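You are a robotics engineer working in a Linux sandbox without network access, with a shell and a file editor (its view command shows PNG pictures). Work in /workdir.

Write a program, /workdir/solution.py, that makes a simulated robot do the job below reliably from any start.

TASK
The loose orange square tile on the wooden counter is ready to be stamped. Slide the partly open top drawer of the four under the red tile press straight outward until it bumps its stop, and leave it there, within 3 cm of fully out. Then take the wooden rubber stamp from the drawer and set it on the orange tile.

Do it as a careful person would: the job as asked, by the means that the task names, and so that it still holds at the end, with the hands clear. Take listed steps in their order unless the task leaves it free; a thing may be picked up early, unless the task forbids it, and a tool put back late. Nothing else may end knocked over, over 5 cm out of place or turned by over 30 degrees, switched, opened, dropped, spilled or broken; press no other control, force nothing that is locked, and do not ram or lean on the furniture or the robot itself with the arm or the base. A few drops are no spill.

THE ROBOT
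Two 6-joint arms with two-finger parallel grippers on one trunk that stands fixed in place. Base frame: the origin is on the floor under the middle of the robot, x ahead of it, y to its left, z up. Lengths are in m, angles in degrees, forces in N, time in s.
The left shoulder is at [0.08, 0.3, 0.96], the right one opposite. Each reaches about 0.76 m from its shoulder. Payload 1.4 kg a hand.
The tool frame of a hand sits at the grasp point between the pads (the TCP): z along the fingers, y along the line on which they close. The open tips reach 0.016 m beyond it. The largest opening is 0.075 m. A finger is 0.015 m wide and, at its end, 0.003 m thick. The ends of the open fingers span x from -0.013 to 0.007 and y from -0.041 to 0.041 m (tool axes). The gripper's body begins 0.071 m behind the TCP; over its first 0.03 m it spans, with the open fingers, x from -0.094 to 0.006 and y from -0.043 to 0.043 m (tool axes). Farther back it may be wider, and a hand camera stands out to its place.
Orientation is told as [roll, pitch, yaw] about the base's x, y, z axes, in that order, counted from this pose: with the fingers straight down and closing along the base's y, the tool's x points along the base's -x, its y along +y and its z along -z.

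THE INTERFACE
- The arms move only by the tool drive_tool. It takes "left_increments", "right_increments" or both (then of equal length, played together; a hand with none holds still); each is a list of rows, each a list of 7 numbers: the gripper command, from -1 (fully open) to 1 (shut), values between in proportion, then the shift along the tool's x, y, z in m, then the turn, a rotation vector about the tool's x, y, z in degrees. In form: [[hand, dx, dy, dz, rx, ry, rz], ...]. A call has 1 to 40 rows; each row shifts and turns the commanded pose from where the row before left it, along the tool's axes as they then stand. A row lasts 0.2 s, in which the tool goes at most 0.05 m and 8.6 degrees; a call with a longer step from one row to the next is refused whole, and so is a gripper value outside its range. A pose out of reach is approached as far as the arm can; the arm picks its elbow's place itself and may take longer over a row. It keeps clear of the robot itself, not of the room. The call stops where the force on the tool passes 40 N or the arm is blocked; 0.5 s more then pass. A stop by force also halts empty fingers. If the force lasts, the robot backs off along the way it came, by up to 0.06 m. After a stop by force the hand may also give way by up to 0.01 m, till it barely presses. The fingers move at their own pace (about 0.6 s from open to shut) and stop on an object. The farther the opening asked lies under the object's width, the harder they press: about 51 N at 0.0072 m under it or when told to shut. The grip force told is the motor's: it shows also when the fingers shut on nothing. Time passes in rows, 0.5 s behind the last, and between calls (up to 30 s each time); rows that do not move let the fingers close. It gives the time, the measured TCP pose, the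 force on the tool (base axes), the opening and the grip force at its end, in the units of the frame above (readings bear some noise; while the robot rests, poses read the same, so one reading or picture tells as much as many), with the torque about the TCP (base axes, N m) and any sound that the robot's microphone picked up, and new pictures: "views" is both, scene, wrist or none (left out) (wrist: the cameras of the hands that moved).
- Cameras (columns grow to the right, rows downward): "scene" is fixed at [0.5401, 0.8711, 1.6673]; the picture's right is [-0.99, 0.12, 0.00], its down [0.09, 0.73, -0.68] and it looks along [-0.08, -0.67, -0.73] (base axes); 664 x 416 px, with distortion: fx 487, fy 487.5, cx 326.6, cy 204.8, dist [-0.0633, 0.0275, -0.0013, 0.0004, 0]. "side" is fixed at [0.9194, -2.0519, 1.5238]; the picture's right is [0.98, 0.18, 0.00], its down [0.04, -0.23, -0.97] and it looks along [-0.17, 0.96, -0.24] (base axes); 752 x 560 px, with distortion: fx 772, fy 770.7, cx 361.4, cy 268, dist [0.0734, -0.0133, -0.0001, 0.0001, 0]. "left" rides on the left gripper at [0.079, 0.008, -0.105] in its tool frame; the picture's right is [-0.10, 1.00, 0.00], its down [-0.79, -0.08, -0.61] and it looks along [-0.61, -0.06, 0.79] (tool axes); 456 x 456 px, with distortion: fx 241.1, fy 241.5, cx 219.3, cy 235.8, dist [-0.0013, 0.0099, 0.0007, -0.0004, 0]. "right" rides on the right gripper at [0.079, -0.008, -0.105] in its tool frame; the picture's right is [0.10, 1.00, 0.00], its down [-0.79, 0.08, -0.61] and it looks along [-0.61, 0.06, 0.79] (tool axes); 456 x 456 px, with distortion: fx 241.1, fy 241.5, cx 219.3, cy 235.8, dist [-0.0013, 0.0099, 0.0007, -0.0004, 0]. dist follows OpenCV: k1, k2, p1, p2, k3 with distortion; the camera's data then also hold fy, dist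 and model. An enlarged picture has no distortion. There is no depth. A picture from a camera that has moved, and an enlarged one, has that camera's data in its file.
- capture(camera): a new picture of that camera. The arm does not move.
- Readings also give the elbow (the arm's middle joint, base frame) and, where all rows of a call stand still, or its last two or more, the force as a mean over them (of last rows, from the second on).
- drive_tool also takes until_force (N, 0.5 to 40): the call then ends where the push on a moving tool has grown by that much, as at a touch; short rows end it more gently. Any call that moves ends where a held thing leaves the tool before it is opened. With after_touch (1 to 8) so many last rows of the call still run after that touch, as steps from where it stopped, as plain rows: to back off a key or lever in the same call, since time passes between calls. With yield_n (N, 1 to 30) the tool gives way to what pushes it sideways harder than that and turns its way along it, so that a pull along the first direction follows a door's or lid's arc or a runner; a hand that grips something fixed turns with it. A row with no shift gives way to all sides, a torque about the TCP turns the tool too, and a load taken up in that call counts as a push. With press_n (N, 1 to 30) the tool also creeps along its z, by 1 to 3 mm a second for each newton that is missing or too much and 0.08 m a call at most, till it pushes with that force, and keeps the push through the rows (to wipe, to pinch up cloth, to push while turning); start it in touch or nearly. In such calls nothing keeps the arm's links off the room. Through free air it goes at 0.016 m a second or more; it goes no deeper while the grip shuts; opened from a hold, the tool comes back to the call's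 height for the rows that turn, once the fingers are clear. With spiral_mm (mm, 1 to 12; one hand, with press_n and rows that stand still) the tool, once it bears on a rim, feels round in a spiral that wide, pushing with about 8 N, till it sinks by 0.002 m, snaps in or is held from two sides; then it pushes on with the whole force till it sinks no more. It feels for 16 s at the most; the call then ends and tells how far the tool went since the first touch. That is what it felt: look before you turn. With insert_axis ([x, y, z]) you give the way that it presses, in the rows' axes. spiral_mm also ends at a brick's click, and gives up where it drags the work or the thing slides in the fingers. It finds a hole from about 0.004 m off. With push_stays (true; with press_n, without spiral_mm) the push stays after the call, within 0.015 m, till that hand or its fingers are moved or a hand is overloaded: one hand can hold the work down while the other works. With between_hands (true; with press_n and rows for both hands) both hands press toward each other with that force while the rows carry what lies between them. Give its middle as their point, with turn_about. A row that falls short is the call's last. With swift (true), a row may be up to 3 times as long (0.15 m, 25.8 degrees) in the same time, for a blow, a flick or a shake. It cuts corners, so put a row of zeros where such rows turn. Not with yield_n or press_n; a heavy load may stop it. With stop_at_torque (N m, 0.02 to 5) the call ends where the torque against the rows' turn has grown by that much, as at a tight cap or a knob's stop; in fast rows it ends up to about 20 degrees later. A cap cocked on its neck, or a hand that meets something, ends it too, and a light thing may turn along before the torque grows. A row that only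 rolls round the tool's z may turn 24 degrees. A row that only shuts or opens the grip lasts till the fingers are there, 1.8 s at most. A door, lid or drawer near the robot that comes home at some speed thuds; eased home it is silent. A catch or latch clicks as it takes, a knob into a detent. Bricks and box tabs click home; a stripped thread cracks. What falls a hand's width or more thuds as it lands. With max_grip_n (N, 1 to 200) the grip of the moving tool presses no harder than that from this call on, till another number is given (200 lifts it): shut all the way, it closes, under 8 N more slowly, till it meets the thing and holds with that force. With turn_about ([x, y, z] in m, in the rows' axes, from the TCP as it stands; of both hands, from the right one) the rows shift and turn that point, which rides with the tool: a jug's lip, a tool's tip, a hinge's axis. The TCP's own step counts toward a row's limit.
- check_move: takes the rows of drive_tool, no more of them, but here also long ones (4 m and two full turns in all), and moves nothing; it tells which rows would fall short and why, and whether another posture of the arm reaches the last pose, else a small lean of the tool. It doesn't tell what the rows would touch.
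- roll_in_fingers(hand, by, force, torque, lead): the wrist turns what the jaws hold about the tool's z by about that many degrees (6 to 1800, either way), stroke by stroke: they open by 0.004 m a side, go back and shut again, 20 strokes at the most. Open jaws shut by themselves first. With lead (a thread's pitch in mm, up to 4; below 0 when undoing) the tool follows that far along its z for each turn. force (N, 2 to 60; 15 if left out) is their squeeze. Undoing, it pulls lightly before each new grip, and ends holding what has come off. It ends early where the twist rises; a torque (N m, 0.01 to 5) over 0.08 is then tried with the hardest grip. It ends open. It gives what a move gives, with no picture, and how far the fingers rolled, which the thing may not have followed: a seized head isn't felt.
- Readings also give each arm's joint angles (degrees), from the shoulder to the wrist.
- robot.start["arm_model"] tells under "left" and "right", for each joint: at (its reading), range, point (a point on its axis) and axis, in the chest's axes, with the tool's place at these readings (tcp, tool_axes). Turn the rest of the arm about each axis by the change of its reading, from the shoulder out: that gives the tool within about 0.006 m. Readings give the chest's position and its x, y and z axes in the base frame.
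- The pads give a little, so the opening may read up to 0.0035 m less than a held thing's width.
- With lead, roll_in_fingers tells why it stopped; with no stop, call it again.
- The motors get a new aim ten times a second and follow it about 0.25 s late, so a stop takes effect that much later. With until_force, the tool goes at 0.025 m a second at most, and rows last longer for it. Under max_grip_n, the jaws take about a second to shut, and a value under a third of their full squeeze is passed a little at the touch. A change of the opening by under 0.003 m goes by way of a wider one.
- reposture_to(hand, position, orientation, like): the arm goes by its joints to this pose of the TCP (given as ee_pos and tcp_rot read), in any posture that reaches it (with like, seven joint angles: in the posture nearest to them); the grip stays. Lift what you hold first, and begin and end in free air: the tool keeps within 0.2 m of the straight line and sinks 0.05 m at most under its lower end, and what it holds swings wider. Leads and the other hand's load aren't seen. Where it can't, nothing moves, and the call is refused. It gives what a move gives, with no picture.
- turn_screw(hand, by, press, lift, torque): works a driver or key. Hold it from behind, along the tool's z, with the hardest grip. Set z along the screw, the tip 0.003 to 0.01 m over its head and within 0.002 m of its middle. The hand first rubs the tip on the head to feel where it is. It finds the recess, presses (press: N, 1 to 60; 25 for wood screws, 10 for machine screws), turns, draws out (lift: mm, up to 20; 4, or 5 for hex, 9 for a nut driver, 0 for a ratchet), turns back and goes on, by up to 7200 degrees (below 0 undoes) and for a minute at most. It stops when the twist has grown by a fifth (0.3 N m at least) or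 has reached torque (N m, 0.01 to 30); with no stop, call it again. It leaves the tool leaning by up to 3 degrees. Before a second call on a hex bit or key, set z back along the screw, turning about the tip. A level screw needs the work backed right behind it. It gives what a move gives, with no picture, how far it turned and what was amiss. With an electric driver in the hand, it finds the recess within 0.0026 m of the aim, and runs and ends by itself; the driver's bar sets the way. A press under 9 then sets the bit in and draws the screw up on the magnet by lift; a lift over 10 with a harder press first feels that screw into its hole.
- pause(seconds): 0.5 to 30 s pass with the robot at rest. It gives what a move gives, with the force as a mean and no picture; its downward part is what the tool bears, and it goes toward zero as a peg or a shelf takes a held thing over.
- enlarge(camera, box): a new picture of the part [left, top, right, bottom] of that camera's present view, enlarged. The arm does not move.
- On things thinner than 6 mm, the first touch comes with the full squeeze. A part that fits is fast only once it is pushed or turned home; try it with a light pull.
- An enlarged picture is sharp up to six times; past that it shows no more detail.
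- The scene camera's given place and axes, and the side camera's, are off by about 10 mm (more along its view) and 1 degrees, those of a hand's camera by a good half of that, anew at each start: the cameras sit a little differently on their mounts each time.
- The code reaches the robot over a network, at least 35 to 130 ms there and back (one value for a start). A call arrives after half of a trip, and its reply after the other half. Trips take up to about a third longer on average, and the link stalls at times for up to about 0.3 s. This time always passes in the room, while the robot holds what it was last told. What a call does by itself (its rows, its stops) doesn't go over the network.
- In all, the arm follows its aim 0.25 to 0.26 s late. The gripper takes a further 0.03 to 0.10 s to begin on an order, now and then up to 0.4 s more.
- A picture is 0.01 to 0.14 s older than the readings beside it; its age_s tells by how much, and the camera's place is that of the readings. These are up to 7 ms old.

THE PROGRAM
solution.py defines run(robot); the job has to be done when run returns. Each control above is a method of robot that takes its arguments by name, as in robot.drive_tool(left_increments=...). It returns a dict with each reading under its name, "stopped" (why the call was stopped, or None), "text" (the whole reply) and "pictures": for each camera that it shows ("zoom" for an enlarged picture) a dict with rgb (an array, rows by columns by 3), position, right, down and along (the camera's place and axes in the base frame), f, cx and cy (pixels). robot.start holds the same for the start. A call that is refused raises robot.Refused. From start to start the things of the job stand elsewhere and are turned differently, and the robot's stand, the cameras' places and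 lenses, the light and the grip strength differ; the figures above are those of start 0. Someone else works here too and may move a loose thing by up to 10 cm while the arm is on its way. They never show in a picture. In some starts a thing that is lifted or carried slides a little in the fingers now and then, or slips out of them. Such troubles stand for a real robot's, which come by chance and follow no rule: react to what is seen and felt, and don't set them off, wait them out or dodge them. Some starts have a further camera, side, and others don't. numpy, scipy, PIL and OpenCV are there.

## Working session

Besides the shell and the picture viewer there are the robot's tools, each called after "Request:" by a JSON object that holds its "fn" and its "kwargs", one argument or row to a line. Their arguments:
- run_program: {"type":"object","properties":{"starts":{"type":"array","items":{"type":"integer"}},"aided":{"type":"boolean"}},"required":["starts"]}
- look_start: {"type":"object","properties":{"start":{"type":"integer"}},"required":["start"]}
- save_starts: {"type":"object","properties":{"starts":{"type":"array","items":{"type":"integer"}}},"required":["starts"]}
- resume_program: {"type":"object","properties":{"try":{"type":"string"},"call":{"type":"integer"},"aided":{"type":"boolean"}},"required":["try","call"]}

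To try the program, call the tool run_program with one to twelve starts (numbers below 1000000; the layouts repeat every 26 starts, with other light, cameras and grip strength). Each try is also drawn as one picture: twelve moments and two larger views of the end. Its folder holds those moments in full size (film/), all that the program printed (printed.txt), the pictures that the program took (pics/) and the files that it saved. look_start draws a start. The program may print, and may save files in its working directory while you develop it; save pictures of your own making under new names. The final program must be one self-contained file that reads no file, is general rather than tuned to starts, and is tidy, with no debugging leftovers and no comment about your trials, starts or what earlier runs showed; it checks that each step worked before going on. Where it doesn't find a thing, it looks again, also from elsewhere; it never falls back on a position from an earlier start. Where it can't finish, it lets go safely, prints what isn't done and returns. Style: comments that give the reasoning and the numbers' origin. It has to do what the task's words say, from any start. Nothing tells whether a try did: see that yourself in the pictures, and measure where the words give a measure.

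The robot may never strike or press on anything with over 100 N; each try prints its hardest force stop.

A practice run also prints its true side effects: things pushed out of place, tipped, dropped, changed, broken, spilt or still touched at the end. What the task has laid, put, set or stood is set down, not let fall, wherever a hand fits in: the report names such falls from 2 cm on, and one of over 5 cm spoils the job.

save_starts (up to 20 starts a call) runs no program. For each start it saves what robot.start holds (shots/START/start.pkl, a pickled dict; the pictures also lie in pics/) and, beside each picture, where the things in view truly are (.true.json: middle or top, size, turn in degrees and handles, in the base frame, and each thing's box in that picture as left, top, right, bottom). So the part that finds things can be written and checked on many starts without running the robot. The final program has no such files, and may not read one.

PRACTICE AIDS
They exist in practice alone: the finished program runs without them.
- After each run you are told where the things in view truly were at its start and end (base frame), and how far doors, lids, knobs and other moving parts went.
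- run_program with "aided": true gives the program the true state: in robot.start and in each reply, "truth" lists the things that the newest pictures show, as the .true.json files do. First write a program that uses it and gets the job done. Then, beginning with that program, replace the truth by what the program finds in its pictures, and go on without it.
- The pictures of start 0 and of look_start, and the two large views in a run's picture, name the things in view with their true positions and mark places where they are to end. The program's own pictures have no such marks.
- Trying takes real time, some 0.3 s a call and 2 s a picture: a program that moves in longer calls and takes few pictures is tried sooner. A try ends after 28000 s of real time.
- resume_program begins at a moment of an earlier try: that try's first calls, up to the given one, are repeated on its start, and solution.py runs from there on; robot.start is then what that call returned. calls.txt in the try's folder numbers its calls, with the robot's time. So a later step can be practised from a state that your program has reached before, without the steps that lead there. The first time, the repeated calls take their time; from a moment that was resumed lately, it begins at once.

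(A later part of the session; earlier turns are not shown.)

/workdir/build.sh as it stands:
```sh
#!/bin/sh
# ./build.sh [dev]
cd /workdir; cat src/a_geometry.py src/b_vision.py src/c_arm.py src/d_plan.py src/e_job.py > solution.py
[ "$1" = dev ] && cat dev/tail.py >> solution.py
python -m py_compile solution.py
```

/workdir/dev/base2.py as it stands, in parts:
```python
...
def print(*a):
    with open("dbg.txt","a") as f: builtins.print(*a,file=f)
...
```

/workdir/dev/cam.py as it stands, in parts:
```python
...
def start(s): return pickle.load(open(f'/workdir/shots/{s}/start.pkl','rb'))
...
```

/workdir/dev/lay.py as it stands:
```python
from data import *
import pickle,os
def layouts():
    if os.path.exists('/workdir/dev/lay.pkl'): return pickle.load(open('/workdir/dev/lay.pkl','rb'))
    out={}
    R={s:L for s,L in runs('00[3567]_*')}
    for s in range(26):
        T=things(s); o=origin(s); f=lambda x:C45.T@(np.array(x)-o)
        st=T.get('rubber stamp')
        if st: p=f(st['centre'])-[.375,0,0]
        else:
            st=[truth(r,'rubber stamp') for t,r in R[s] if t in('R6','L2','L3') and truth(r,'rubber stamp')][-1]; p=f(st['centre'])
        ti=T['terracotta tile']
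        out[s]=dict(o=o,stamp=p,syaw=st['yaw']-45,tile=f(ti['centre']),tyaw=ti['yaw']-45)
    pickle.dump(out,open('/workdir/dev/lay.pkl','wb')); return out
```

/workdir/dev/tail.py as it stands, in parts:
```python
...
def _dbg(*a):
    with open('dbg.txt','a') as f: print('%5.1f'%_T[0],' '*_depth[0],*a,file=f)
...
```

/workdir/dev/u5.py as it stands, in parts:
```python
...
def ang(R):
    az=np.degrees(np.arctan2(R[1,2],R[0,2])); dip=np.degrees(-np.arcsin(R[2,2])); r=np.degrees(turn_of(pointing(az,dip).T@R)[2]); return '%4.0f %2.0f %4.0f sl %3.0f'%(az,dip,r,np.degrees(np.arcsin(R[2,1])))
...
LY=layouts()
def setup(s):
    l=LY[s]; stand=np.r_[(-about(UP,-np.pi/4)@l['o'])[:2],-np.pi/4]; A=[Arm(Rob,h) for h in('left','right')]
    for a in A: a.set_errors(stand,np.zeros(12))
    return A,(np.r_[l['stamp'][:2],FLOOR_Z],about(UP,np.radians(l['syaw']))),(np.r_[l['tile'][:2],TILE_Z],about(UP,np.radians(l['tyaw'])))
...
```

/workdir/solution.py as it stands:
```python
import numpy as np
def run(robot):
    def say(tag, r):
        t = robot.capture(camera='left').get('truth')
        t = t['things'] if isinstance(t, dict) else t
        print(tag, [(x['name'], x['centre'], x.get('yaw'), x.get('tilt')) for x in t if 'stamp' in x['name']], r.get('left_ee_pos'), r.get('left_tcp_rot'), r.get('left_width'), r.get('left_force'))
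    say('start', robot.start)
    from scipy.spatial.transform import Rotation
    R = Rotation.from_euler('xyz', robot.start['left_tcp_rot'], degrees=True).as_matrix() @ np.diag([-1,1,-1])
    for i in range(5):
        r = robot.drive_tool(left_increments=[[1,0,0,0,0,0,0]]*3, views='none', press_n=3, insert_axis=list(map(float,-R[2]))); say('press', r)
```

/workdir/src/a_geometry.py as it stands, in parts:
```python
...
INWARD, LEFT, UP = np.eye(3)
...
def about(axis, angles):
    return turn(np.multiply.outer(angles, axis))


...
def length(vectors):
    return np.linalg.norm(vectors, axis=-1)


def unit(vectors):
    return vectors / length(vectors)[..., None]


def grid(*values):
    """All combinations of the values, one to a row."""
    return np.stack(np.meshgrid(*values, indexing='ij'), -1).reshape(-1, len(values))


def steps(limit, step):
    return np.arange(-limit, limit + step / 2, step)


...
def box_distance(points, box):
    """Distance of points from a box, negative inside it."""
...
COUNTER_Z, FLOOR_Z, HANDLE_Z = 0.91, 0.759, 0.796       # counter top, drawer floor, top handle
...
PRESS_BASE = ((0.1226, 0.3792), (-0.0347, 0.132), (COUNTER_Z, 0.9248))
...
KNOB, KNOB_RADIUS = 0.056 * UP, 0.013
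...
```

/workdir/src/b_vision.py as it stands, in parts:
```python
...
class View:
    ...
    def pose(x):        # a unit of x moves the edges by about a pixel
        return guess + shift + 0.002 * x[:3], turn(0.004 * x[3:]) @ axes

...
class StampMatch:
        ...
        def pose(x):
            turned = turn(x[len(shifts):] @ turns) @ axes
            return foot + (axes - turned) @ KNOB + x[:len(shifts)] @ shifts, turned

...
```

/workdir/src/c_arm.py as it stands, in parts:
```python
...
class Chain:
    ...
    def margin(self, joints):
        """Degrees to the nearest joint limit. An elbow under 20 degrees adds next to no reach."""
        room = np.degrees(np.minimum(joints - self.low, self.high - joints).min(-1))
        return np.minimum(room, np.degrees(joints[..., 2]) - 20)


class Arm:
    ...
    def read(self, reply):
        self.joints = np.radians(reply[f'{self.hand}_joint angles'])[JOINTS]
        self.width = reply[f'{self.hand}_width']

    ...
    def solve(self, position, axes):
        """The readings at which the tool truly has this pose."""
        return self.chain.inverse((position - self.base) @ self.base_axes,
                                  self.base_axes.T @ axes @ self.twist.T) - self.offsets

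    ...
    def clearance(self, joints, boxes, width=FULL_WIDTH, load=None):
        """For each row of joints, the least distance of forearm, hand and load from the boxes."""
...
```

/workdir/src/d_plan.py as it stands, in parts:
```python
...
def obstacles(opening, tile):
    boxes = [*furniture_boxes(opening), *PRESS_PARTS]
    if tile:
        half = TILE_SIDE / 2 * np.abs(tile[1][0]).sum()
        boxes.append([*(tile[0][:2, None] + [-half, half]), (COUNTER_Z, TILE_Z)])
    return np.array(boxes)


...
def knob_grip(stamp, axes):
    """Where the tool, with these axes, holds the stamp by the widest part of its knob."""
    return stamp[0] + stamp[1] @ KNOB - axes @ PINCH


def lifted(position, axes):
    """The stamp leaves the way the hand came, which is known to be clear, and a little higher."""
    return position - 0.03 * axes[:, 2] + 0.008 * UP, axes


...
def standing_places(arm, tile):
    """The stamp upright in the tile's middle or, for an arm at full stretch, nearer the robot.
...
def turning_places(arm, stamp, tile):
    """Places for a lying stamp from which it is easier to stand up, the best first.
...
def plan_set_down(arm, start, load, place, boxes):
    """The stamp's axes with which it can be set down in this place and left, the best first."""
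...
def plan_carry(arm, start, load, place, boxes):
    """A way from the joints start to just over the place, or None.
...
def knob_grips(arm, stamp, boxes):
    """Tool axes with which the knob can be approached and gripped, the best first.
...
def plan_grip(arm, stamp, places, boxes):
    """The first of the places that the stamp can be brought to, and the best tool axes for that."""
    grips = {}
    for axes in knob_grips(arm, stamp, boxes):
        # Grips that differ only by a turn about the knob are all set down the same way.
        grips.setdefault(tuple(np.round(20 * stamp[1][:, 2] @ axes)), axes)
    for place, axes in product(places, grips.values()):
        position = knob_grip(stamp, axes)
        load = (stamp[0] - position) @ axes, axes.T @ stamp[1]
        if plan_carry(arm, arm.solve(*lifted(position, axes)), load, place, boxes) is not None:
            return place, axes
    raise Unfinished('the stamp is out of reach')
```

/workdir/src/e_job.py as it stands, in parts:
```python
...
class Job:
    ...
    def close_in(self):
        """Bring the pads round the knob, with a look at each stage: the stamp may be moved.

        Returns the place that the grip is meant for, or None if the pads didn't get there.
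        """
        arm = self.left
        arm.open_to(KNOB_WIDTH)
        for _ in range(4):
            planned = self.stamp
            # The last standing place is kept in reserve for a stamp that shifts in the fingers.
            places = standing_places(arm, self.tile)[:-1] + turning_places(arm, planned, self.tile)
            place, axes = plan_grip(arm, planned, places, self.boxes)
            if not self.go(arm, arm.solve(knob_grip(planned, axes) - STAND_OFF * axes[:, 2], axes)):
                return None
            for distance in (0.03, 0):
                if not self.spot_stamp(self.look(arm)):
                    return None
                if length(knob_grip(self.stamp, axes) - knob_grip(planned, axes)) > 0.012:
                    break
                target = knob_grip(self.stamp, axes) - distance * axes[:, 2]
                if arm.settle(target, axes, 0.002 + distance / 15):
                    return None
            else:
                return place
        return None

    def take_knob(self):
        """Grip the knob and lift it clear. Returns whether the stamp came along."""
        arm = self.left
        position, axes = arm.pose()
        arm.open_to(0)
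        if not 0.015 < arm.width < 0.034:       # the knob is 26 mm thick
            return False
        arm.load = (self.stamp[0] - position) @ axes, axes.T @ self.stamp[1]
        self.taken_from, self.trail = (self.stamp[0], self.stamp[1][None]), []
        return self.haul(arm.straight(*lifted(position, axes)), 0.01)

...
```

View /workdir/dev/v.png

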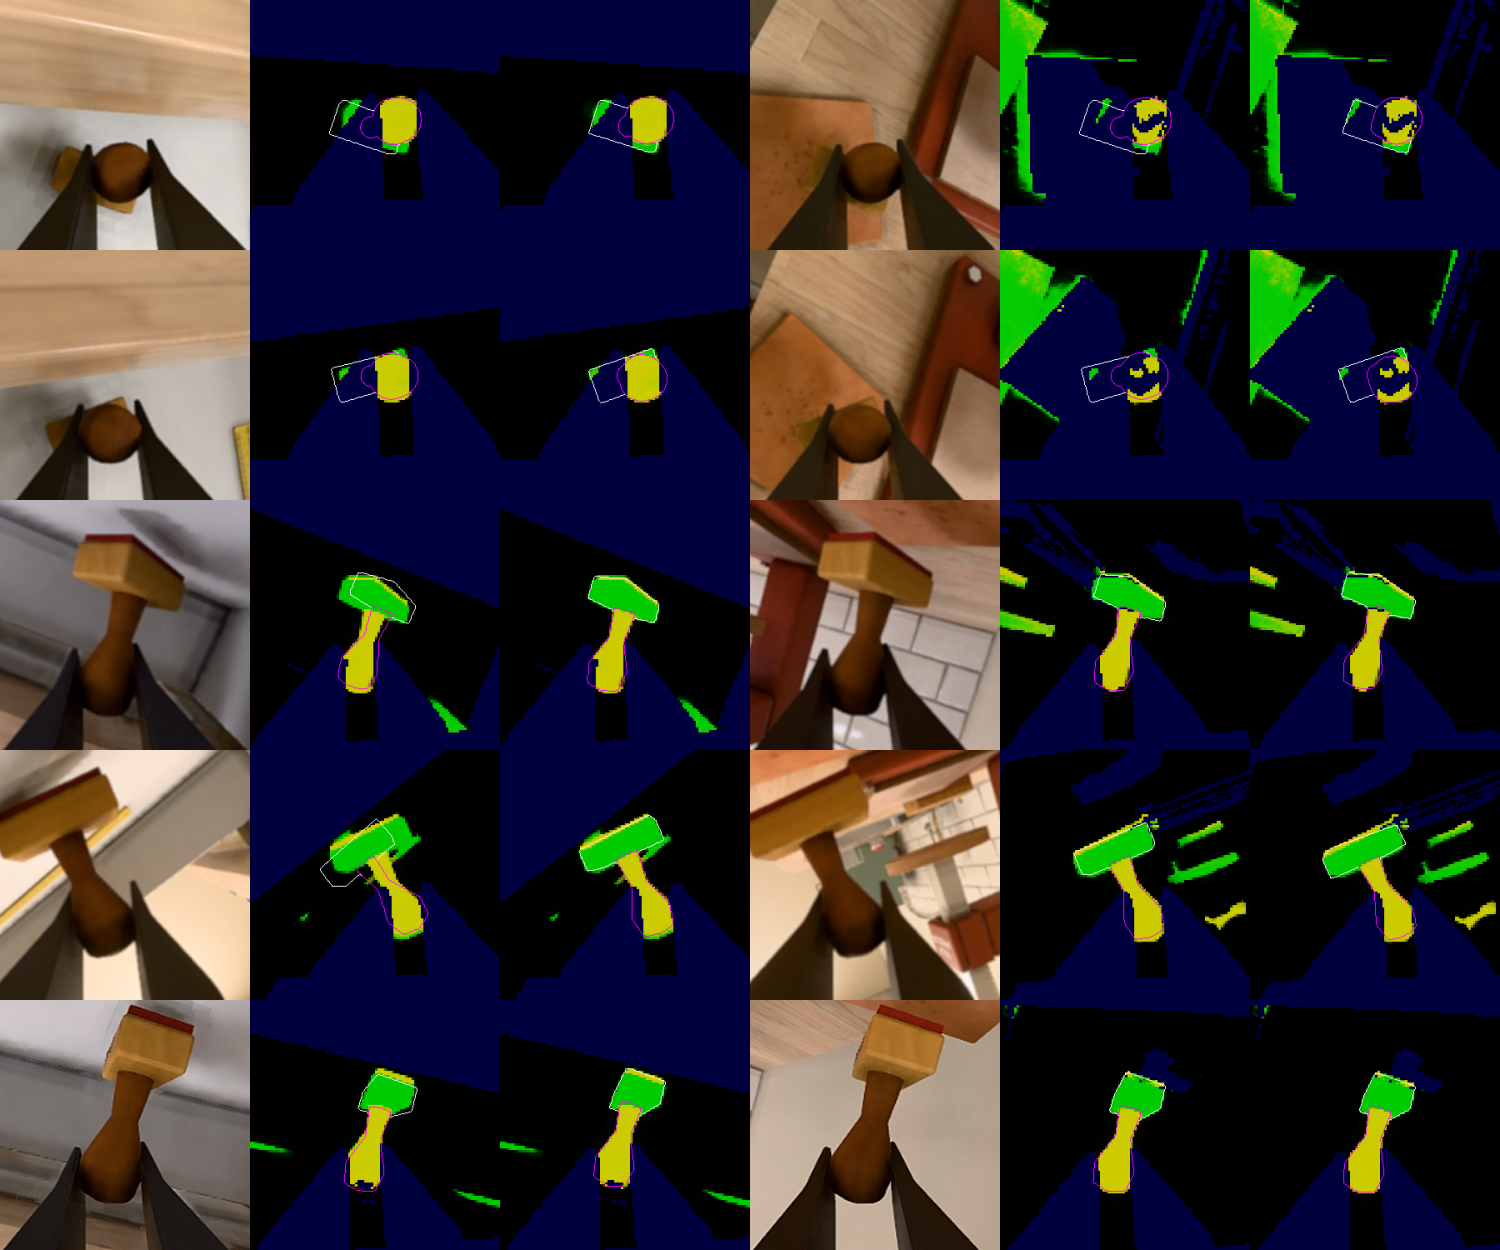

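```bash
cd /workdir; python - <<'EOF'
def edit(p,*pairs):
    s=open(p).read()
    for old,new in pairs:
        assert s.count(old)==1,old
        s=s.replace(old,new)
    open(p,'w').write(s)
edit('src/d_plan.py',('''def lifted(position, axes):''','''def gripped(stamp, position, axes):
    """The stamp's pose in the tool frame once the fingers have shut on its knob.

    The pads turn the pear-shaped knob till it is at most 20 degrees askew between them.
    """
    knob, stamp_axes = (stamp[0] + stamp[1] @ KNOB - position) @ axes, axes.T @ stamp[1]
    slant = np.degrees(np.arcsin(stamp_axes[1, 2]))
    excess = np.radians(slant - np.clip(slant, -20, 20))
    stamp_axes = about(unit(np.cross(LEFT, stamp_axes[:, 2])), excess) @ stamp_axes
    return knob - stamp_axes @ KNOB, stamp_axes


def lifted(position, axes):'''),
('''        load = (stamp[0] - position) @ axes, axes.T @ stamp[1]
''','''        load = gripped(stamp, position, axes)
'''))
edit('src/e_job.py',('''        arm.load = (self.stamp[0] - position) @ axes, axes.T @ self.stamp[1]
        self.taken_from''','''        arm.load = gripped(self.stamp, position, axes)
        self.taken_from'''))
EOF
./build.sh; cd dev; sed -n 1,30p u5.py; cat u9.py
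```

```text
import sys,time; sys.path.insert(0,'/workdir/dev')
from lay import layouts,start
exec(open('/workdir/solution.py').read().split('# ---- development hooks')[0])
np.set_printoptions(precision=3,suppress=True,linewidth=220)
def ang(R):
    az=np.degrees(np.arctan2(R[1,2],R[0,2])); dip=np.degrees(-np.arcsin(R[2,2])); r=np.degrees(turn_of(pointing(az,dip).T@R)[2]); return '%4.0f %2.0f %4.0f sl %3.0f'%(az,dip,r,np.degrees(np.arcsin(R[2,1])))
class Rob: start=start(0)
LY=layouts()
def setup(s):
    l=LY[s]; stand=np.r_[(-about(UP,-np.pi/4)@l['o'])[:2],-np.pi/4]; A=[Arm(Rob,h) for h in('left','right')]
    for a in A: a.set_errors(stand,np.zeros(12))
    return A,(np.r_[l['stamp'][:2],FLOOR_Z],about(UP,np.radians(l['syaw']))),(np.r_[l['tile'][:2],TILE_Z],about(UP,np.radians(l['tyaw'])))
if __name__=='__main__':
  for s in LY:
    (L,R),stamp,tile=setup(s); t=time.time(); B=obstacles(.475,tile)
    pl=plan_pull(R,.1,obstacles(.1,tile)); ax=plan_grip(L,stamp,tile[0],B); txt='%2d pull %s %5.2f'%(s,ang(pl[0]),pl[1])
    if ax is not None:
        p=knob_grip(stamp,ax); q=L.solve(p,ax); load=(stamp[0]-p)@ax,ax.T@stamp[1]; path=plan_carry(L,L.solve(*lifted(p,ax)),load,tile[0],B); P=L.pose(path[-1]); P=(P[0]-HOVER*UP,P[1])
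        txt+=' | grip %s gap %2.0f mg %2.0f rank %d | place %s gap %2.0f mg %2.0f path %d'%(ang(ax),1000*L.clearance(q[None],B,KNOB_WIDTH)[0],L.chain.margin(q),np.abs(knob_grips(L,stamp,B)-ax).sum((1,2)).argmin(),ang(P[1]),1000*L.clearance(L.solve(*P)[None],B,KNOB_WIDTH)[0],L.chain.margin(L.solve(*P)),len(path))
    print(txt,'%.1fs'%(time.time()-t))
from u5 import *
import pickle
ok=0; D=pickle.load(open(f'lying{sys.argv[1]}.pkl','rb'))
for s,st,_ in D:
    (L,R),_,tile=setup(s); B=obstacles(.475,tile); t=time.time()
    az=lambda st:(np.degrees(np.arctan2(st[1][1,2],st[1][0,2]))-L.bearing(st[0])+180)%360-180
    txt='%2d %s az %4.0f rest %.1f'%(s,(st[0]+st[1]@KNOB).round(2),az(st),st[1][2,2])
    for step in range(4):
        try: place,ax=plan_grip(L,st,standing_places(L,tile)[:-1]+turning_places(L,st,tile),B)
        except Unfinished: txt+=' FAIL%d'%len(knob_grips(L,st,B)); break
        p=knob_grip(st,ax); load=(st[0]-p)@ax,ax.T@st[1]; path=plan_carry(L,L.solve(*lifted(p,ax)),load,place,B)
        st=place[0],L.pose(path[-1])[1]@load[1]
        if st[1][2,2]>.9: txt+=' | up'; ok+=1; break
        txt+=' | %s z%.2f az %.0f'%(ang(ax)[:12],st[0][2],az(st))
    else: txt+=' LOOP'
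    print(txt,'%.0fs'%(time.time()-t),flush=True)
print('ok',ok,len(D))
```

```bash
cd /workdir/dev; cat > y7.py <<'EOF'
from u5 import *
for s in list(LY)[int(sys.argv[1])::2]:
    (L,R),stamp,tile=setup(s); t=time.time(); B=obstacles(.475,tile)
    try: place,ax=plan_grip(L,stamp,standing_places(L,tile)[:-1],B)
    except Unfinished: print(s,'FAIL'); continue
    p=knob_grip(stamp,ax); q=L.solve(p,ax); load=gripped(stamp,p,ax); st=L.solve(*lifted(p,ax)); path=plan_carry(L,st,load,place,B); P=L.pose(path[-1]); P=(P[0]-HOVER*UP,P[1])
    txt='%2d stamp %s tile %s grip %s gap %2.0f mg %2.0f | shift %2.0f place %s gap %2.0f mg %2.0f'%(s,stamp[0][:2],tile[0][:2],ang(ax),1000*L.clearance(q[None],B,KNOB_WIDTH)[0],L.chain.margin(q),1000*length(place[0]-tile[0]),ang(P[1]),1000*L.clearance(L.solve(*P)[None],B,KNOB_WIDTH)[0],L.chain.margin(L.solve(*P)))
    # moved tile with the stamp in the hand
    rng=np.random.default_rng(s); ok=n=0; bad=[]
    while n<10:
        d=rng.uniform(.03,.1)*about(UP,rng.uniform(0,6.28))@INWARD; t2=(tile[0]+d,tile[1])
        c=t2[0]+grid(steps(.055,.011),steps(.055,.011),[-.005])@t2[1].T
        if t2[0][0]<.03 or t2[0][1]>.25 or box_distance(c,PRESS_BASE).min()<0.002: continue
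        n+=1; B2=obstacles(.475,t2)
        if any(plan_carry(L,path[-1],load,pl,B2) is not None for pl in standing_places(L,t2)): ok+=1
        else: bad.append(t2[0][:2].round(2).tolist())
    print(txt,'| moved %d/10'%ok,bad[:3],flush=True)
EOF
(python y7.py 0 > /tmp/a.txt & python y7.py 1 > /tmp/b.txt; wait); cat /tmp/a.txt /tmp/b.txt | sort -n | tr -s ' '
```

```text
 0 stamp [-0.022 -0.038] tile [0.151 0.227] grip -25 45 150 sl 21 gap 25 mg 7 | shift 0 place 12 45 151 sl 20 gap 36 mg 17 | moved 9/10 [[0.25, 0.21]]
 1 stamp [-0.036 0.049] tile [0.112 0.229] grip 5 35 0 sl 0 gap 26 mg 21 | shift 0 place 23 35 0 sl 0 gap 45 mg 28 | moved 10/10 []
 2 stamp [0.009 0.023] tile [0.051 0.143] grip -15 40 165 sl 11 gap 18 mg 3 | shift 0 place 1 40 165 sl 11 gap 38 mg 15 | moved 10/10 []
 3 stamp [-0.182 0.021] tile [0.121 0.213] grip -20 35 0 sl 0 gap 30 mg 32 | shift 0 place -9 35 0 sl 0 gap 45 mg 25 | moved 10/10 []
 4 stamp [0.003 0.006] tile [0.1 0.211] grip -25 40 150 sl 23 gap 16 mg 2 | shift 0 place 3 41 153 sl 20 gap 29 mg 13 | moved 10/10 []
 5 stamp [-0.085 0.015] tile [0.158 0.216] grip -45 40 0 sl 0 gap 42 mg 64 | shift 0 place -20 40 0 sl 0 gap 49 mg 46 | moved 10/10 []
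 6 stamp [-0.077 -0.037] tile [0.123 0.228] grip -50 35 0 sl 0 gap 30 mg 51 | shift 0 place -18 35 0 sl 0 gap 43 mg 67 | moved 10/10 []
 7 stamp [-0.1 0.139] tile [0.144 0.211] grip -5 45 -0 sl -0 gap 27 mg 48 | shift 0 place -15 45 0 sl 0 gap 49 mg 37 | moved 10/10 []
 8 stamp [-0.012 -0.005] tile [0.174 0.223] grip -35 45 142 sl 25 gap 19 mg 3 | shift 0 place -5 47 150 sl 20 gap 41 mg 2 | moved 7/10 [[0.23, 0.22], [0.22, 0.24], [0.24, 0.21]]
 9 stamp [-0.11 0.058] tile [0.088 0.199] grip -5 40 -0 sl -0 gap 43 mg 14 | shift 0 place -3 40 0 sl 0 gap 49 mg 31 | moved 10/10 []
10 stamp [-0.061 0.148] tile [0.106 0.224] grip 5 40 -0 sl -0 gap 25 mg 23 | shift 0 place -4 40 0 sl 0 gap 49 mg 29 | moved 10/10 []
11 stamp [-0.084 0.172] tile [0.19 0.212] grip 20 35 0 sl 0 gap 16 mg 24 | shift 0 place 1 35 0 sl 0 gap 40 mg 28 | moved 10/10 []
12 stamp [-0.081 0.131] tile [0.052 0.169] grip -5 40 -0 sl -0 gap 34 mg 32 | shift 0 place -29 40 0 sl 0 gap 49 mg 29 | moved 9/10 [[0.04, 0.08]]
13 stamp [-0.024 0.078] tile [0.055 0.213] grip -0 50 180 sl 0 gap 41 mg 6 | shift 0 place 13 50 -180 sl -0 gap 45 mg 6 | moved 3/10 [[0.13, 0.21], [0.15, 0.2], [0.14, 0.21]]
14 stamp [-0.06 0.074] tile [0.114 0.227] grip 0 40 0 sl 0 gap 43 mg 40 | shift 0 place 4 40 0 sl 0 gap 49 mg 29 | moved 10/10 []
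15 stamp [-0.008 0.13 ] tile [0.147 0.225] grip 0 30 0 sl 0 gap 12 mg 7 | shift 0 place -32 30 0 sl 0 gap 33 mg 25 | moved 5/10 [[0.2, 0.24], [0.21, 0.22], [0.21, 0.21]]
16 stamp [-0.113 -0.004] tile [0.141 0.22 ] grip -15 45 -0 sl 0 gap 49 mg 22 | shift 0 place -1 45 0 sl 0 gap 49 mg 30 | moved 9/10 [[0.24, 0.21]]
17 stamp [-0.009 0.055] tile [0.058 0.216] grip 5 45 180 sl 0 gap 34 mg 3 | shift 0 place 22 45 -180 sl -0 gap 38 mg 7 | moved 7/10 [[0.14, 0.22], [0.14, 0.24], [0.12, 0.22]]
18 stamp [-0.076 0.018] tile [0.067 0.204] grip -90 55 0 sl 0 gap 28 mg 16 | shift 0 place -38 55 0 sl 0 gap 49 mg 23 | moved 5/10 [[0.05, 0.15], [0.06, 0.15], [0.16, 0.22]]
19 stamp [-0.031 0.122] tile [0.132 0.238] grip 10 45 180 sl 0 gap 34 mg 26 | shift 0 place 16 45 -180 sl -0 gap 43 mg 5 | moved 7/10 [[0.18, 0.21], [0.2, 0.2], [0.19, 0.22]]
20 stamp [-0.001 0.146] tile [0.065 0.159] grip 10 45 180 sl 0 gap 25 mg 11 | shift 0 place 16 45 -180 sl -0 gap 42 mg 9 | moved 10/10 []
21 stamp [-0.141 0.168] tile [0.13 0.23] grip 20 40 0 sl 0 gap 18 mg 21 | shift 0 place -22 40 0 sl 0 gap 49 mg 25 | moved 5/10 [[0.2, 0.22], [0.19, 0.23], [0.2, 0.24]]
22 stamp [-0.041 0.064] tile [0.045 0.083] grip -5 35 0 sl -0 gap 22 mg 20 | shift 0 place -32 35 0 sl 0 gap 50 mg 27 | moved 7/10 [[0.03, -0.01], [0.06, 0.0], [0.04, -0.0]]
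23 stamp [-0.006 0.121] tile [0.062 0.224] grip 5 50 180 sl 0 gap 28 mg 15 | shift 0 place 11 50 -180 sl -0 gap 48 mg 9 | moved 10/10 []
24 stamp [-0.056 0.081] tile [0.051 0.181] grip -10 40 173 sl 6 gap 21 mg 10 | shift 0 place 3 40 173 sl 6 gap 31 mg 11 | moved 9/10 [[0.04, 0.13]]
25 stamp [-0.071 -0.019] tile [0.073 0.231] grip -50 25 -38 sl -33 gap 21 mg 13 | shift 0 place -15 28 -23 sl -20 gap 42 mg 54 | moved 10/10 []
```

```bash
cd /workdir/dev; cat > y8.py <<'EOF'
from u5 import *
def tryp(*a):
    try: return plan_grip(*a)
    except Unfinished: return None
for s in [0,8,12,13,15,16,17,18,19,21,22,24][int(sys.argv[1])::2]:
    (L,R),stamp,tile=setup(s); t=time.time(); B=obstacles(.475,tile)
    place,ax=plan_grip(L,stamp,standing_places(L,tile)[:-1],B)
    p=knob_grip(stamp,ax); load=gripped(stamp,p,ax); st=L.solve(*lifted(p,ax)); path=plan_carry(L,st,load,place,B)
    rng=np.random.default_rng(s); n=0; out=[]
    while n<10:
        d=rng.uniform(.03,.1)*about(UP,rng.uniform(0,6.28))@INWARD; t2=(tile[0]+d,tile[1])
        c=t2[0]+grid(steps(.055,.011),steps(.055,.011),[-.005])@t2[1].T
        if t2[0][0]<.03 or t2[0][1]>.25 or box_distance(c,PRESS_BASE).min()<0.002: continue
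        n+=1; B2=obstacles(.475,t2); SP=standing_places(L,t2)
        if any(plan_carry(L,path[-1],load,pl,B2) is not None for pl in SP): continue
        a=len(plan_set_down(L,path[-1],load,SP[0],B2))+len(plan_set_down(L,path[-1],load,SP[2],B2))
        out.append('%s sd%d re:%s via:%s'%(t2[0][:2].round(2).tolist(),a,tryp(L,stamp,SP,B2) is not None,tryp(L,(np.array([.05,.05,COUNTER_Z]),np.eye(3)),SP,B2) is not None))
    print(s,*out,flush=True)
EOF
(python y8.py 0 > /tmp/a.txt & python y8.py 1 > /tmp/b.txt; wait); cat /tmp/a.txt /tmp/b.txt | sort -n | sed 's/True/Y/g; s/False/n/g'
```

```text
0 [0.25, 0.21] sd0 re:Y via:Y
8 [0.23, 0.22] sd0 re:Y via:Y [0.22, 0.24] sd0 re:Y via:Y [0.24, 0.21] sd0 re:Y via:Y
12 [0.04, 0.08] sd0 re:Y via:Y
13 [0.13, 0.21] sd0 re:Y via:Y [0.15, 0.2] sd0 re:Y via:Y [0.14, 0.21] sd0 re:Y via:Y [0.12, 0.21] sd0 re:Y via:Y [0.15, 0.25] sd0 re:Y via:Y [0.1, 0.22] sd0 re:Y via:Y [0.11, 0.21] sd0 re:Y via:Y
15 [0.2, 0.24] sd0 re:Y via:Y [0.21, 0.22] sd0 re:Y via:Y [0.21, 0.21] sd0 re:Y via:Y [0.21, 0.22] sd0 re:Y via:Y [0.23, 0.22] sd0 re:n via:n
16 [0.24, 0.21] sd0 re:Y via:Y
17 [0.14, 0.22] sd0 re:Y via:Y [0.14, 0.24] sd0 re:Y via:Y [0.12, 0.22] sd0 re:Y via:Y
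18 [0.05, 0.15] sd0 re:Y via:Y [0.06, 0.15] sd0 re:Y via:Y [0.16, 0.22] sd0 re:Y via:Y [0.11, 0.21] sd0 re:Y via:Y [0.04, 0.13] sd0 re:Y via:Y
19 [0.18, 0.21] sd0 re:Y via:Y [0.2, 0.2] sd0 re:Y via:Y [0.19, 0.22] sd0 re:Y via:Y
21 [0.2, 0.22] sd0 re:Y via:Y [0.19, 0.23] sd0 re:Y via:Y [0.2, 0.24] sd0 re:Y via:Y [0.2, 0.22] sd0 re:Y via:Y [0.22, 0.24] sd0 re:Y via:Y
22 [0.03, -0.01] sd0 re:Y via:Y [0.06, 0.0] sd0 re:Y via:Y [0.04, -0.0] sd0 re:Y via:Y
24 [0.04, 0.13] sd0 re:Y via:Y
```

```bash
cd /workdir; python - <<'EOF'
def edit(p,*pairs):
    s=open(p).read()
    for old,new in pairs:
        assert s.count(old)==1,old
        s=s.replace(old,new)
    open(p,'w').write(s)
edit('src/e_job.py',('''            # The last standing place is kept in reserve for a stamp that shifts in the fingers.
            places = standing_places(arm, self.tile)[:-1] + turning_places(arm, planned, self.tile)
''','''            # The last standing place leaves nothing in reserve for a shift in the fingers.
            *places, last = standing_places(arm, self.tile)
            places += [*turning_places(arm, planned, self.tile), last]
'''))
EOF
./build.sh; cd dev; cat > y9.py <<'EOF'
from u5 import *
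def tryp(*a):
    try: return plan_grip(*a)
    except Unfinished: return None
for s in [0,2,8,15,25,11][int(sys.argv[1])::2]:
    (L,R),stamp,tile=setup(s); B=obstacles(.475,tile); SP=standing_places(L,tile); print('layout',s,'stand',L.base[:2],'y: -.14 .. .18')
    for x in (.045,.03,.015,0,-.02,-.05,-.1,-.2):
        row=''
        for y in np.arange(-.14,.19,.04):
            st=(np.array([x,y,FLOOR_Z]),np.eye(3)); g=len(knob_grips(L,st,B))
            row+='.' if not g else '#' if tryp(L,st,SP,B) else 'g'
        print('%6.3f'%x,row,flush=True)
EOF
(python y9.py 0 > /tmp/a.txt & python y9.py 1 > /tmp/b.txt; wait); paste /tmp/a.txt /tmp/b.txt
```

```text
layout 0 stand [-0.58   0.383] y: -.14 .. .18	layout 2 stand [-0.53   0.433] y: -.14 .. .18
 0.045 ......###	 0.045 ......###
 0.030 ....#####	 0.030 ....#####
 0.015 ..#######	 0.015 ...######
 0.000 ..#######	 0.000 ...######
-0.020 .########	-0.020 .########
-0.050 #########	-0.050 .########
-0.100 #########	-0.100 .########
-0.200 #########	-0.200 #########
layout 8 stand [-0.58   0.433] y: -.14 .. .18	layout 15 stand [-0.63   0.483] y: -.14 .. .18
 0.045 .......gg	 0.045 .........
 0.030 ......##g	 0.030 .........
 0.015 ...######	 0.015 ......gg.
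 0.000 ...######	 0.000 .....###.
-0.020 ..#######	-0.020 ....####g
-0.050 ..#######	-0.050 ...#####g
-0.100 .########	-0.100 ...#####g
-0.200 #########	-0.200 ..######g
layout 25 stand [-0.63   0.483] y: -.14 .. .18	layout 11 stand [-0.58   0.383] y: -.14 .. .18
 0.045 .........	 0.045 ......ggg
 0.030 .........	 0.030 ....####g
 0.015 ......##.	 0.015 ..#######
 0.000 .....###.	 0.000 ..#######
-0.020 ....#####	-0.020 .########
-0.050 ...######	-0.050 #########
-0.100 ...######	-0.100 #########
-0.200 ..#######	-0.200 #########
```

```bash
cd /workdir; cat > dev/stale.py <<'EOF'

# ---- stale estimates (aided practice only): the program is told a wrong place until it is near
_Z={'tile':True,'stamp':True,'n':0}
def _rng(job): return np.random.default_rng(int(abs(sum(job.left.robot.start['left_joint angles']+job.left.robot.start['right_joint angles']))*10))
_close=Job.close_in
def _close_in(job):
    if _Z['stamp']:
        _Z['stamp']=False; rng=_rng(job); true_t=job.tile; true_s=job.stamp
        for _ in range(200):
            d=rng.uniform(.05,.1)*about(UP,rng.uniform(0,6.28))@INWARD; t2=(true_t[0]+d,true_t[1])
            c=t2[0]+grid(steps(.055,.011),steps(.055,.011),[-.005])@t2[1].T
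            if .03<t2[0][0]<.18 and t2[0][1]<.25 and box_distance(c,PRESS_BASE).min()>0.002: job.tile=t2; break
        for _ in range(200):
            d=rng.uniform(.03,.1)*about(UP,rng.uniform(0,6.28))@INWARD; s2=(true_s[0]+d,true_s[1])
            if s2[0][0]<-.02 and -.02<s2[0][1]<.15: job.stamp=s2; break
        _Z['force']=rng.random()<.5
        _dbg('STALE tile',job.tile[0],true_t[0],'stamp',job.stamp[0],true_s[0],_Z['force'])
    return _close(job)
Job.close_in=_close_in
_spot=Job.spot_tile
def _spot_tile(job,v):
    if not _Z['stamp'] and _Z['tile']: return True
    return _spot(job,v)
Job.spot_tile=_spot_tile
_ctt=Job.carry_to_tile
def _carry_to_tile(job):
    _Z['tile']=False; r=_ctt(job)
    if _Z.pop('force',False): _dbg('FORCED put back'); return None
    return r
Job.carry_to_tile=_carry_to_tile
EOF
./build.sh dev; cat dev/stale.py >> solution.py; python -m py_compile solution.py
```

```text
(no output)
```

Request:
{"fn": "run_program", "kwargs": {
  "starts": [13,17,18,19,21,8,3,22],
  "aided": true
}}

```text
start 13: the program ran to its end; ended at 219 s after 113 calls; force stops 0; side effects: none; picture: runs/021_start13/film.png
truly, at the start (base frame, m): top counter drawer middle [0.819, 0.207, 0.779], slid to 0.1 (shut 0.0, open 0.475); terracotta tile middle [0.605, 0.293, 0.915], turned 157.0 degrees; round-end wooden modelling tool middle [0.658, 0.319, 0.762], turned 45.0 degrees; pointed wooden modelling tool middle [0.701, 0.276, 0.762], turned 47.0 degrees; slant-end wooden modelling tool middle [0.743, 0.234, 0.762], turned 49.0 degrees; small ring mould middle [0.759, 0.331, 0.632], turned 45.0 degrees
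truly, at the end (base frame, m): top counter drawer middle [0.554, -0.058, 0.779], slid to 0.4749 (shut 0.0, open 0.475); rubber stamp middle [0.607, 0.295, 0.956], turned -19.0 degrees; terracotta tile middle [0.606, 0.293, 0.915], turned 157.0 degrees; press ram middle [0.82, 0.283, 1.048], slid to -0.0 (shut 0.0, open 0.05); round-end wooden modelling tool middle [0.393, 0.054, 0.762], turned 45.0 degrees; pointed wooden modelling tool middle [0.436, 0.011, 0.762], turned 47.0 degrees; press lever middle [0.916, 0.271, 1.218], turned to -0.0 degrees (shut 0.0, open 100.0); slant-end wooden modelling tool middle [0.478, -0.031, 0.762], turned 49.0 degrees; pencil middle [0.565, -0.118, 0.763], turned 48.0 degrees
truly, parts that move: top counter drawer slides from 0 (shut) to 475 (open) mm: 100 at the start, 100 to 475 on the way, 474.9 at the end; press ram slides from 0 (shut) to 50 (open) mm: -0 at the start, -0 to -0 on the way, -0 at the end; second counter drawer slides from 0 (shut) to 475 (open) mm: 0 at the start, 0 to 0 on the way, 0 at the end; third counter drawer slides from 0 (shut) to 475 (open) mm: 0 at the start, 0 to 0 on the way, 0 at the end; press lever turns from 0 (shut) to 100 (open) degrees: -0 at the start, -0 to -0 on the way, -0 at the end
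The drawer is out at its stop and the stamp stands on the tile.

start 17: the program ran to its end; ended at 237 s after 128 calls; force stops 0; side effects: none; picture: runs/021_start17/film.png
truly, at the start (base frame, m): top counter drawer middle [0.819, 0.277, 0.779], slid to 0.1 (shut 0.0, open 0.475); terracotta tile middle [0.605, 0.368, 0.915], turned 36.0 degrees; round-end wooden modelling tool middle [0.704, 0.388, 0.762], turned 45.0 degrees; pointed wooden modelling tool middle [0.746, 0.346, 0.762], turned 47.0 degrees; slant-end wooden modelling tool middle [0.788, 0.303, 0.762], turned 49.0 degrees
truly, at the end (base frame, m): top counter drawer middle [0.562, 0.02, 0.779], slid to 0.4638 (shut 0.0, open 0.475); rubber stamp middle [0.61, 0.372, 0.956], turned -161.0 degrees; terracotta tile middle [0.606, 0.368, 0.915], turned 36.0 degrees; press ram middle [0.82, 0.354, 1.048], slid to -0.0 (shut 0.0, open 0.05); round-end wooden modelling tool middle [0.446, 0.131, 0.762], turned 45.0 degrees; pointed wooden modelling tool middle [0.488, 0.09, 0.762], turned 41.0 degrees; press lever middle [0.916, 0.342, 1.218], turned to -0.0 degrees (shut 0.0, open 100.0); slant-end wooden modelling tool middle [0.527, 0.05, 0.762], turned 33.0 degrees
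truly, parts that move: top counter drawer slides from 0 (shut) to 475 (open) mm: 100 at the start, 100 to 475 on the way, 463.8 at the end; press ram slides from 0 (shut) to 50 (open) mm: -0 at the start, -0 to -0 on the way, -0 at the end; second counter drawer slides from 0 (shut) to 475 (open) mm: 0 at the start, 0 to 0 on the way, 0 at the end; third counter drawer slides from 0 (shut) to 475 (open) mm: 0 at the start, 0 to 0 on the way, 0 at the end; press lever turns from 0 (shut) to 100 (open) degrees: -0 at the start, -0 to -0 on the way, -0 at the end
The drawer is out at its stop and the stamp stands on the tile.

start 18: the program ran to its end; ended at 180 s after 100 calls; force stops 0; side effects: none; picture: runs/021_start18/film.png
truly, at the start (base frame, m): top counter drawer middle [0.819, 0.277, 0.779], slid to 0.1 (shut 0.0, open 0.475); terracotta tile middle [0.62, 0.366, 0.915], turned -170.0 degrees; pointed wooden modelling tool middle [0.696, 0.296, 0.762], turned 47.0 degrees; slant-end wooden modelling tool middle [0.738, 0.253, 0.762], turned 49.0 degrees
truly, at the end (base frame, m): top counter drawer middle [0.554, 0.012, 0.779], slid to 0.475 (shut 0.0, open 0.475); rubber stamp middle [0.621, 0.368, 0.956], turned 115.0 degrees; terracotta tile middle [0.621, 0.366, 0.915], turned -170.0 degrees; press ram middle [0.82, 0.354, 1.048], slid to -0.0 (shut 0.0, open 0.05); press lever middle [0.916, 0.342, 1.218], turned to -0.0 degrees (shut 0.0, open 100.0); round-end wooden modelling tool middle [0.388, 0.073, 0.762], turned 45.0 degrees
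truly, parts that move: top counter drawer slides from 0 (shut) to 475 (open) mm: 100 at the start, 100 to 475 on the way, 475 at the end; press ram slides from 0 (shut) to 50 (open) mm: -0 at the start, -0 to -0 on the way, -0 at the end; second counter drawer slides from 0 (shut) to 475 (open) mm: 0 at the start, 0 to 0 on the way, 0 at the end; press lever turns from 0 (shut) to 100 (open) degrees: -0 at the start, -0 to -0 on the way, -0 at the end
The drawer is out at its stop and the stamp stands on the tile.

start 19: the program ran to its end; ended at 179 s after 99 calls; force stops 0; side effects: none; picture: runs/021_start19/film.png
truly, at the start (base frame, m): top counter drawer middle [0.784, 0.171, 0.779], slid to 0.1 (shut 0.0, open 0.475); terracotta tile middle [0.606, 0.33, 0.915], turned 134.0 degrees; round-end wooden modelling tool middle [0.607, 0.221, 0.762], turned 45.0 degrees; pointed wooden modelling tool middle [0.649, 0.178, 0.762], turned 47.0 degrees; slant-end wooden modelling tool middle [0.692, 0.136, 0.762], turned 49.0 degrees; press ram middle [0.785, 0.247, 1.048], slid to -0.0 (shut 0.0, open 0.05)
truly, at the end (base frame, m): top counter drawer middle [0.519, -0.094, 0.779], slid to 0.475 (shut 0.0, open 0.475); rubber stamp middle [0.6, 0.322, 0.956], turned 88.0 degrees; terracotta tile middle [0.606, 0.33, 0.915], turned 134.0 degrees; press ram middle [0.785, 0.247, 1.048], slid to -0.0 (shut 0.0, open 0.05); slant-end wooden modelling tool middle [0.426, -0.129, 0.762], turned 49.0 degrees; pencil middle [0.53, -0.153, 0.763], turned 48.0 degrees; pointed wooden modelling tool middle [0.384, -0.087, 0.762], turned 47.0 degrees; press lever middle [0.88, 0.236, 1.218], turned to -0.0 degrees (shut 0.0, open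 100.0); round-end wooden modelling tool middle [0.342, -0.045, 0.762], turned 45.0 degrees
truly, parts that move: top counter drawer slides from 0 (shut) to 475 (open) mm: 100 at the start, 99.9 to 475 on the way, 475 at the end; press ram slides from 0 (shut) to 50 (open) mm: -0 at the start, -0 to -0 on the way, -0 at the end; second counter drawer slides from 0 (shut) to 475 (open) mm: 0 at the start, 0 to 0 on the way, 0 at the end; third counter drawer slides from 0 (shut) to 475 (open) mm: 0 at the start, 0 to 0 on the way, 0 at the end; press lever turns from 0 (shut) to 100 (open) degrees: -0 at the start, -0 to -0 on the way, -0 at the end
The drawer is out at its stop and the stamp stands on the tile.

start 21: the program ran to its end; ended at 143 s after 82 calls; force stops 0; side effects: none; picture: runs/021_start21/film.png
truly, at the start (base frame, m): top counter drawer middle [0.854, 0.242, 0.779], slid to 0.1 (shut 0.0, open 0.475); rubber stamp middle [0.798, 0.424, 0.795], turned 162.0 degrees; terracotta tile middle [0.681, 0.394, 0.915], turned -60.0 degrees; round-end wooden modelling tool middle [0.682, 0.366, 0.762], turned 45.0 degrees; slant-end wooden modelling tool middle [0.767, 0.281, 0.762], turned 49.0 degrees
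truly, at the end (base frame, m): top counter drawer middle [0.589, -0.023, 0.779], slid to 0.475 (shut 0.0, open 0.475); rubber stamp middle [0.689, 0.398, 0.956], turned 146.0 degrees; terracotta tile middle [0.681, 0.394, 0.915], turned -60.0 degrees; press ram middle [0.856, 0.318, 1.048], slid to -0.0 (shut 0.0, open 0.05); round-end wooden modelling tool middle [0.417, 0.101, 0.762], turned 45.0 degrees; press lever middle [0.951, 0.307, 1.218], turned to -0.0 degrees (shut 0.0, open 100.0); pointed wooden modelling tool middle [0.459, 0.059, 0.762], turned 47.0 degrees; slant-end wooden modelling tool middle [0.501, 0.016, 0.762], turned 49.0 degrees
truly, parts that move: top counter drawer slides from 0 (shut) to 475 (open) mm: 100 at the start, 100 to 475 on the way, 475 at the end; press ram slides from 0 (shut) to 50 (open) mm: -0 at the start, -0 to -0 on the way, -0 at the end; second counter drawer slides from 0 (shut) to 475 (open) mm: 0 at the start, 0 to 0 on the way, 0 at the end; press lever turns from 0 (shut) to 100 (open) degrees: -0 at the start, -0 to -0 on the way, -0 at the end
The drawer is out at its stop and the stamp stands on the tile.

start 8: the program ran to its end; ended at 208 s after 108 calls; force stops 0; side effects: none; picture: runs/021_start8/film.png
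truly, at the start (base frame, m): top counter drawer middle [0.819, 0.207, 0.779], slid to 0.1 (shut 0.0, open 0.475); rubber stamp middle [0.977, 0.357, 0.795], turned 145.0 degrees; terracotta tile middle [0.682, 0.385, 0.915], turned -153.0 degrees; round-end wooden modelling tool middle [0.715, 0.329, 0.762], turned 45.0 degrees; pointed wooden modelling tool middle [0.757, 0.286, 0.762], turned 47.0 degrees; slant-end wooden modelling tool middle [0.8, 0.244, 0.762], turned 49.0 degrees; small ring mould middle [0.759, 0.331, 0.632], turned 45.0 degrees
truly, at the end (base frame, m): top counter drawer middle [0.554, -0.058, 0.779], slid to 0.4749 (shut 0.0, open 0.475); rubber stamp middle [0.688, 0.391, 0.956], turned 164.0 degrees; terracotta tile middle [0.683, 0.386, 0.915], turned -153.0 degrees; press ram middle [0.82, 0.283, 1.048], slid to -0.0 (shut 0.0, open 0.05); press lever middle [0.916, 0.271, 1.218], turned to -0.0 degrees (shut 0.0, open 100.0); round-end wooden modelling tool middle [0.45, 0.064, 0.762], turned 45.0 degrees; pencil middle [0.565, -0.118, 0.763], turned 48.0 degrees; pointed wooden modelling tool middle [0.492, 0.021, 0.762], turned 47.0 degrees
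truly, parts that move: top counter drawer slides from 0 (shut) to 475 (open) mm: 100 at the start, 99.9 to 475 on the way, 474.9 at the end; press ram slides from 0 (shut) to 50 (open) mm: -0 at the start, -0 to -0 on the way, -0 at the end; second counter drawer slides from 0 (shut) to 475 (open) mm: 0 at the start, 0 to 0 on the way, 0 at the end; third counter drawer slides from 0 (shut) to 475 (open) mm: 0 at the start, 0 to 0 on the way, 0 at the end; press lever turns from 0 (shut) to 100 (open) degrees: -0 at the start, -0 to -0 on the way, -0 at the end
The drawer is out at its stop and the stamp stands on the tile.

start 3: the program ran to its end; ended at 186 s after 112 calls; force stops 0; side effects: none; picture: runs/021_start3/film.png
truly, at the start (base frame, m): top counter drawer middle [0.854, 0.242, 0.779], slid to 0.1 (shut 0.0, open 0.475); rubber stamp middle [0.873, 0.291, 0.795], turned 89.0 degrees; terracotta tile middle [0.687, 0.376, 0.915], turned 146.0 degrees; pointed wooden modelling tool middle [0.715, 0.244, 0.762], turned 47.0 degrees
truly, at the end (base frame, m): top counter drawer middle [0.589, -0.023, 0.779], slid to 0.475 (shut 0.0, open 0.475); rubber stamp middle [0.69, 0.376, 0.956], turned 83.0 degrees; terracotta tile middle [0.689, 0.377, 0.915], turned 145.0 degrees; press ram middle [0.856, 0.318, 1.048], slid to -0.0 (shut 0.0, open 0.05); round-end wooden modelling tool middle [0.407, 0.021, 0.762], turned 45.0 degrees; press lever middle [0.951, 0.307, 1.218], turned to -0.0 degrees (shut 0.0, open 100.0); pointed wooden modelling tool middle [0.45, -0.021, 0.762], turned 47.0 degrees; slant-end wooden modelling tool middle [0.492, -0.064, 0.762], turned 49.0 degrees
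truly, parts that move: top counter drawer slides from 0 (shut) to 475 (open) mm: 100 at the start, 100 to 475 on the way, 475 at the end; press ram slides from 0 (shut) to 50 (open) mm: -0 at the start, -0 to -0 on the way, -0 at the end; second counter drawer slides from 0 (shut) to 475 (open) mm: 0 at the start, 0 to 0 on the way, 0 at the end; press lever turns from 0 (shut) to 100 (open) degrees: -0 at the start, -0 to -0 on the way, -0 at the end
The drawer is out at its stop and the stamp stands on the tile.

start 22: the program ran to its end; ended at 199 s after 115 calls; force stops 0; side effects: none; picture: runs/021_start22/film.png
truly, at the start (base frame, m): top counter drawer middle [0.819, 0.207, 0.779], slid to 0.1 (shut 0.0, open 0.475); terracotta tile middle [0.69, 0.194, 0.915], turned -45.0 degrees; round-end wooden modelling tool middle [0.752, 0.366, 0.762], turned 45.0 degrees; pointed wooden modelling tool middle [0.795, 0.324, 0.762], turned 47.0 degrees; small ring mould middle [0.759, 0.331, 0.632], turned 45.0 degrees
truly, at the end (base frame, m): top counter drawer middle [0.554, -0.058, 0.779], slid to 0.475 (shut 0.0, open 0.475); rubber stamp middle [0.692, 0.196, 0.956], turned -114.0 degrees; terracotta tile middle [0.691, 0.194, 0.915], turned -45.0 degrees; press ram middle [0.82, 0.283, 1.048], slid to -0.0 (shut 0.0, open 0.05); round-end wooden modelling tool middle [0.487, 0.101, 0.762], turned 45.0 degrees; pointed wooden modelling tool middle [0.53, 0.059, 0.762], turned 47.0 degrees; press lever middle [0.916, 0.271, 1.218], turned to -0.0 degrees (shut 0.0, open 100.0); slant-end wooden modelling tool middle [0.572, 0.016, 0.762], turned 49.0 degrees; pencil middle [0.565, -0.118, 0.763], turned 48.0 degrees
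truly, parts that move: top counter drawer slides from 0 (shut) to 475 (open) mm: 100 at the start, 100 to 475 on the way, 475 at the end; press ram slides from 0 (shut) to 50 (open) mm: -0 at the start, -0 to -0 on the way, -0 at the end; second counter drawer slides from 0 (shut) to 475 (open) mm: 0 at the start, 0 to 0 on the way, 0 at the end; third counter drawer slides from 0 (shut) to 475 (open) mm: 0 at the start, 0 to 0 on the way, 0 at the end; press lever turns from 0 (shut) to 100 (open) degrees: -0 at the start, -0 to -0 on the way, -0 at the end
The drawer is out at its stop and the stamp stands on the tile.
```

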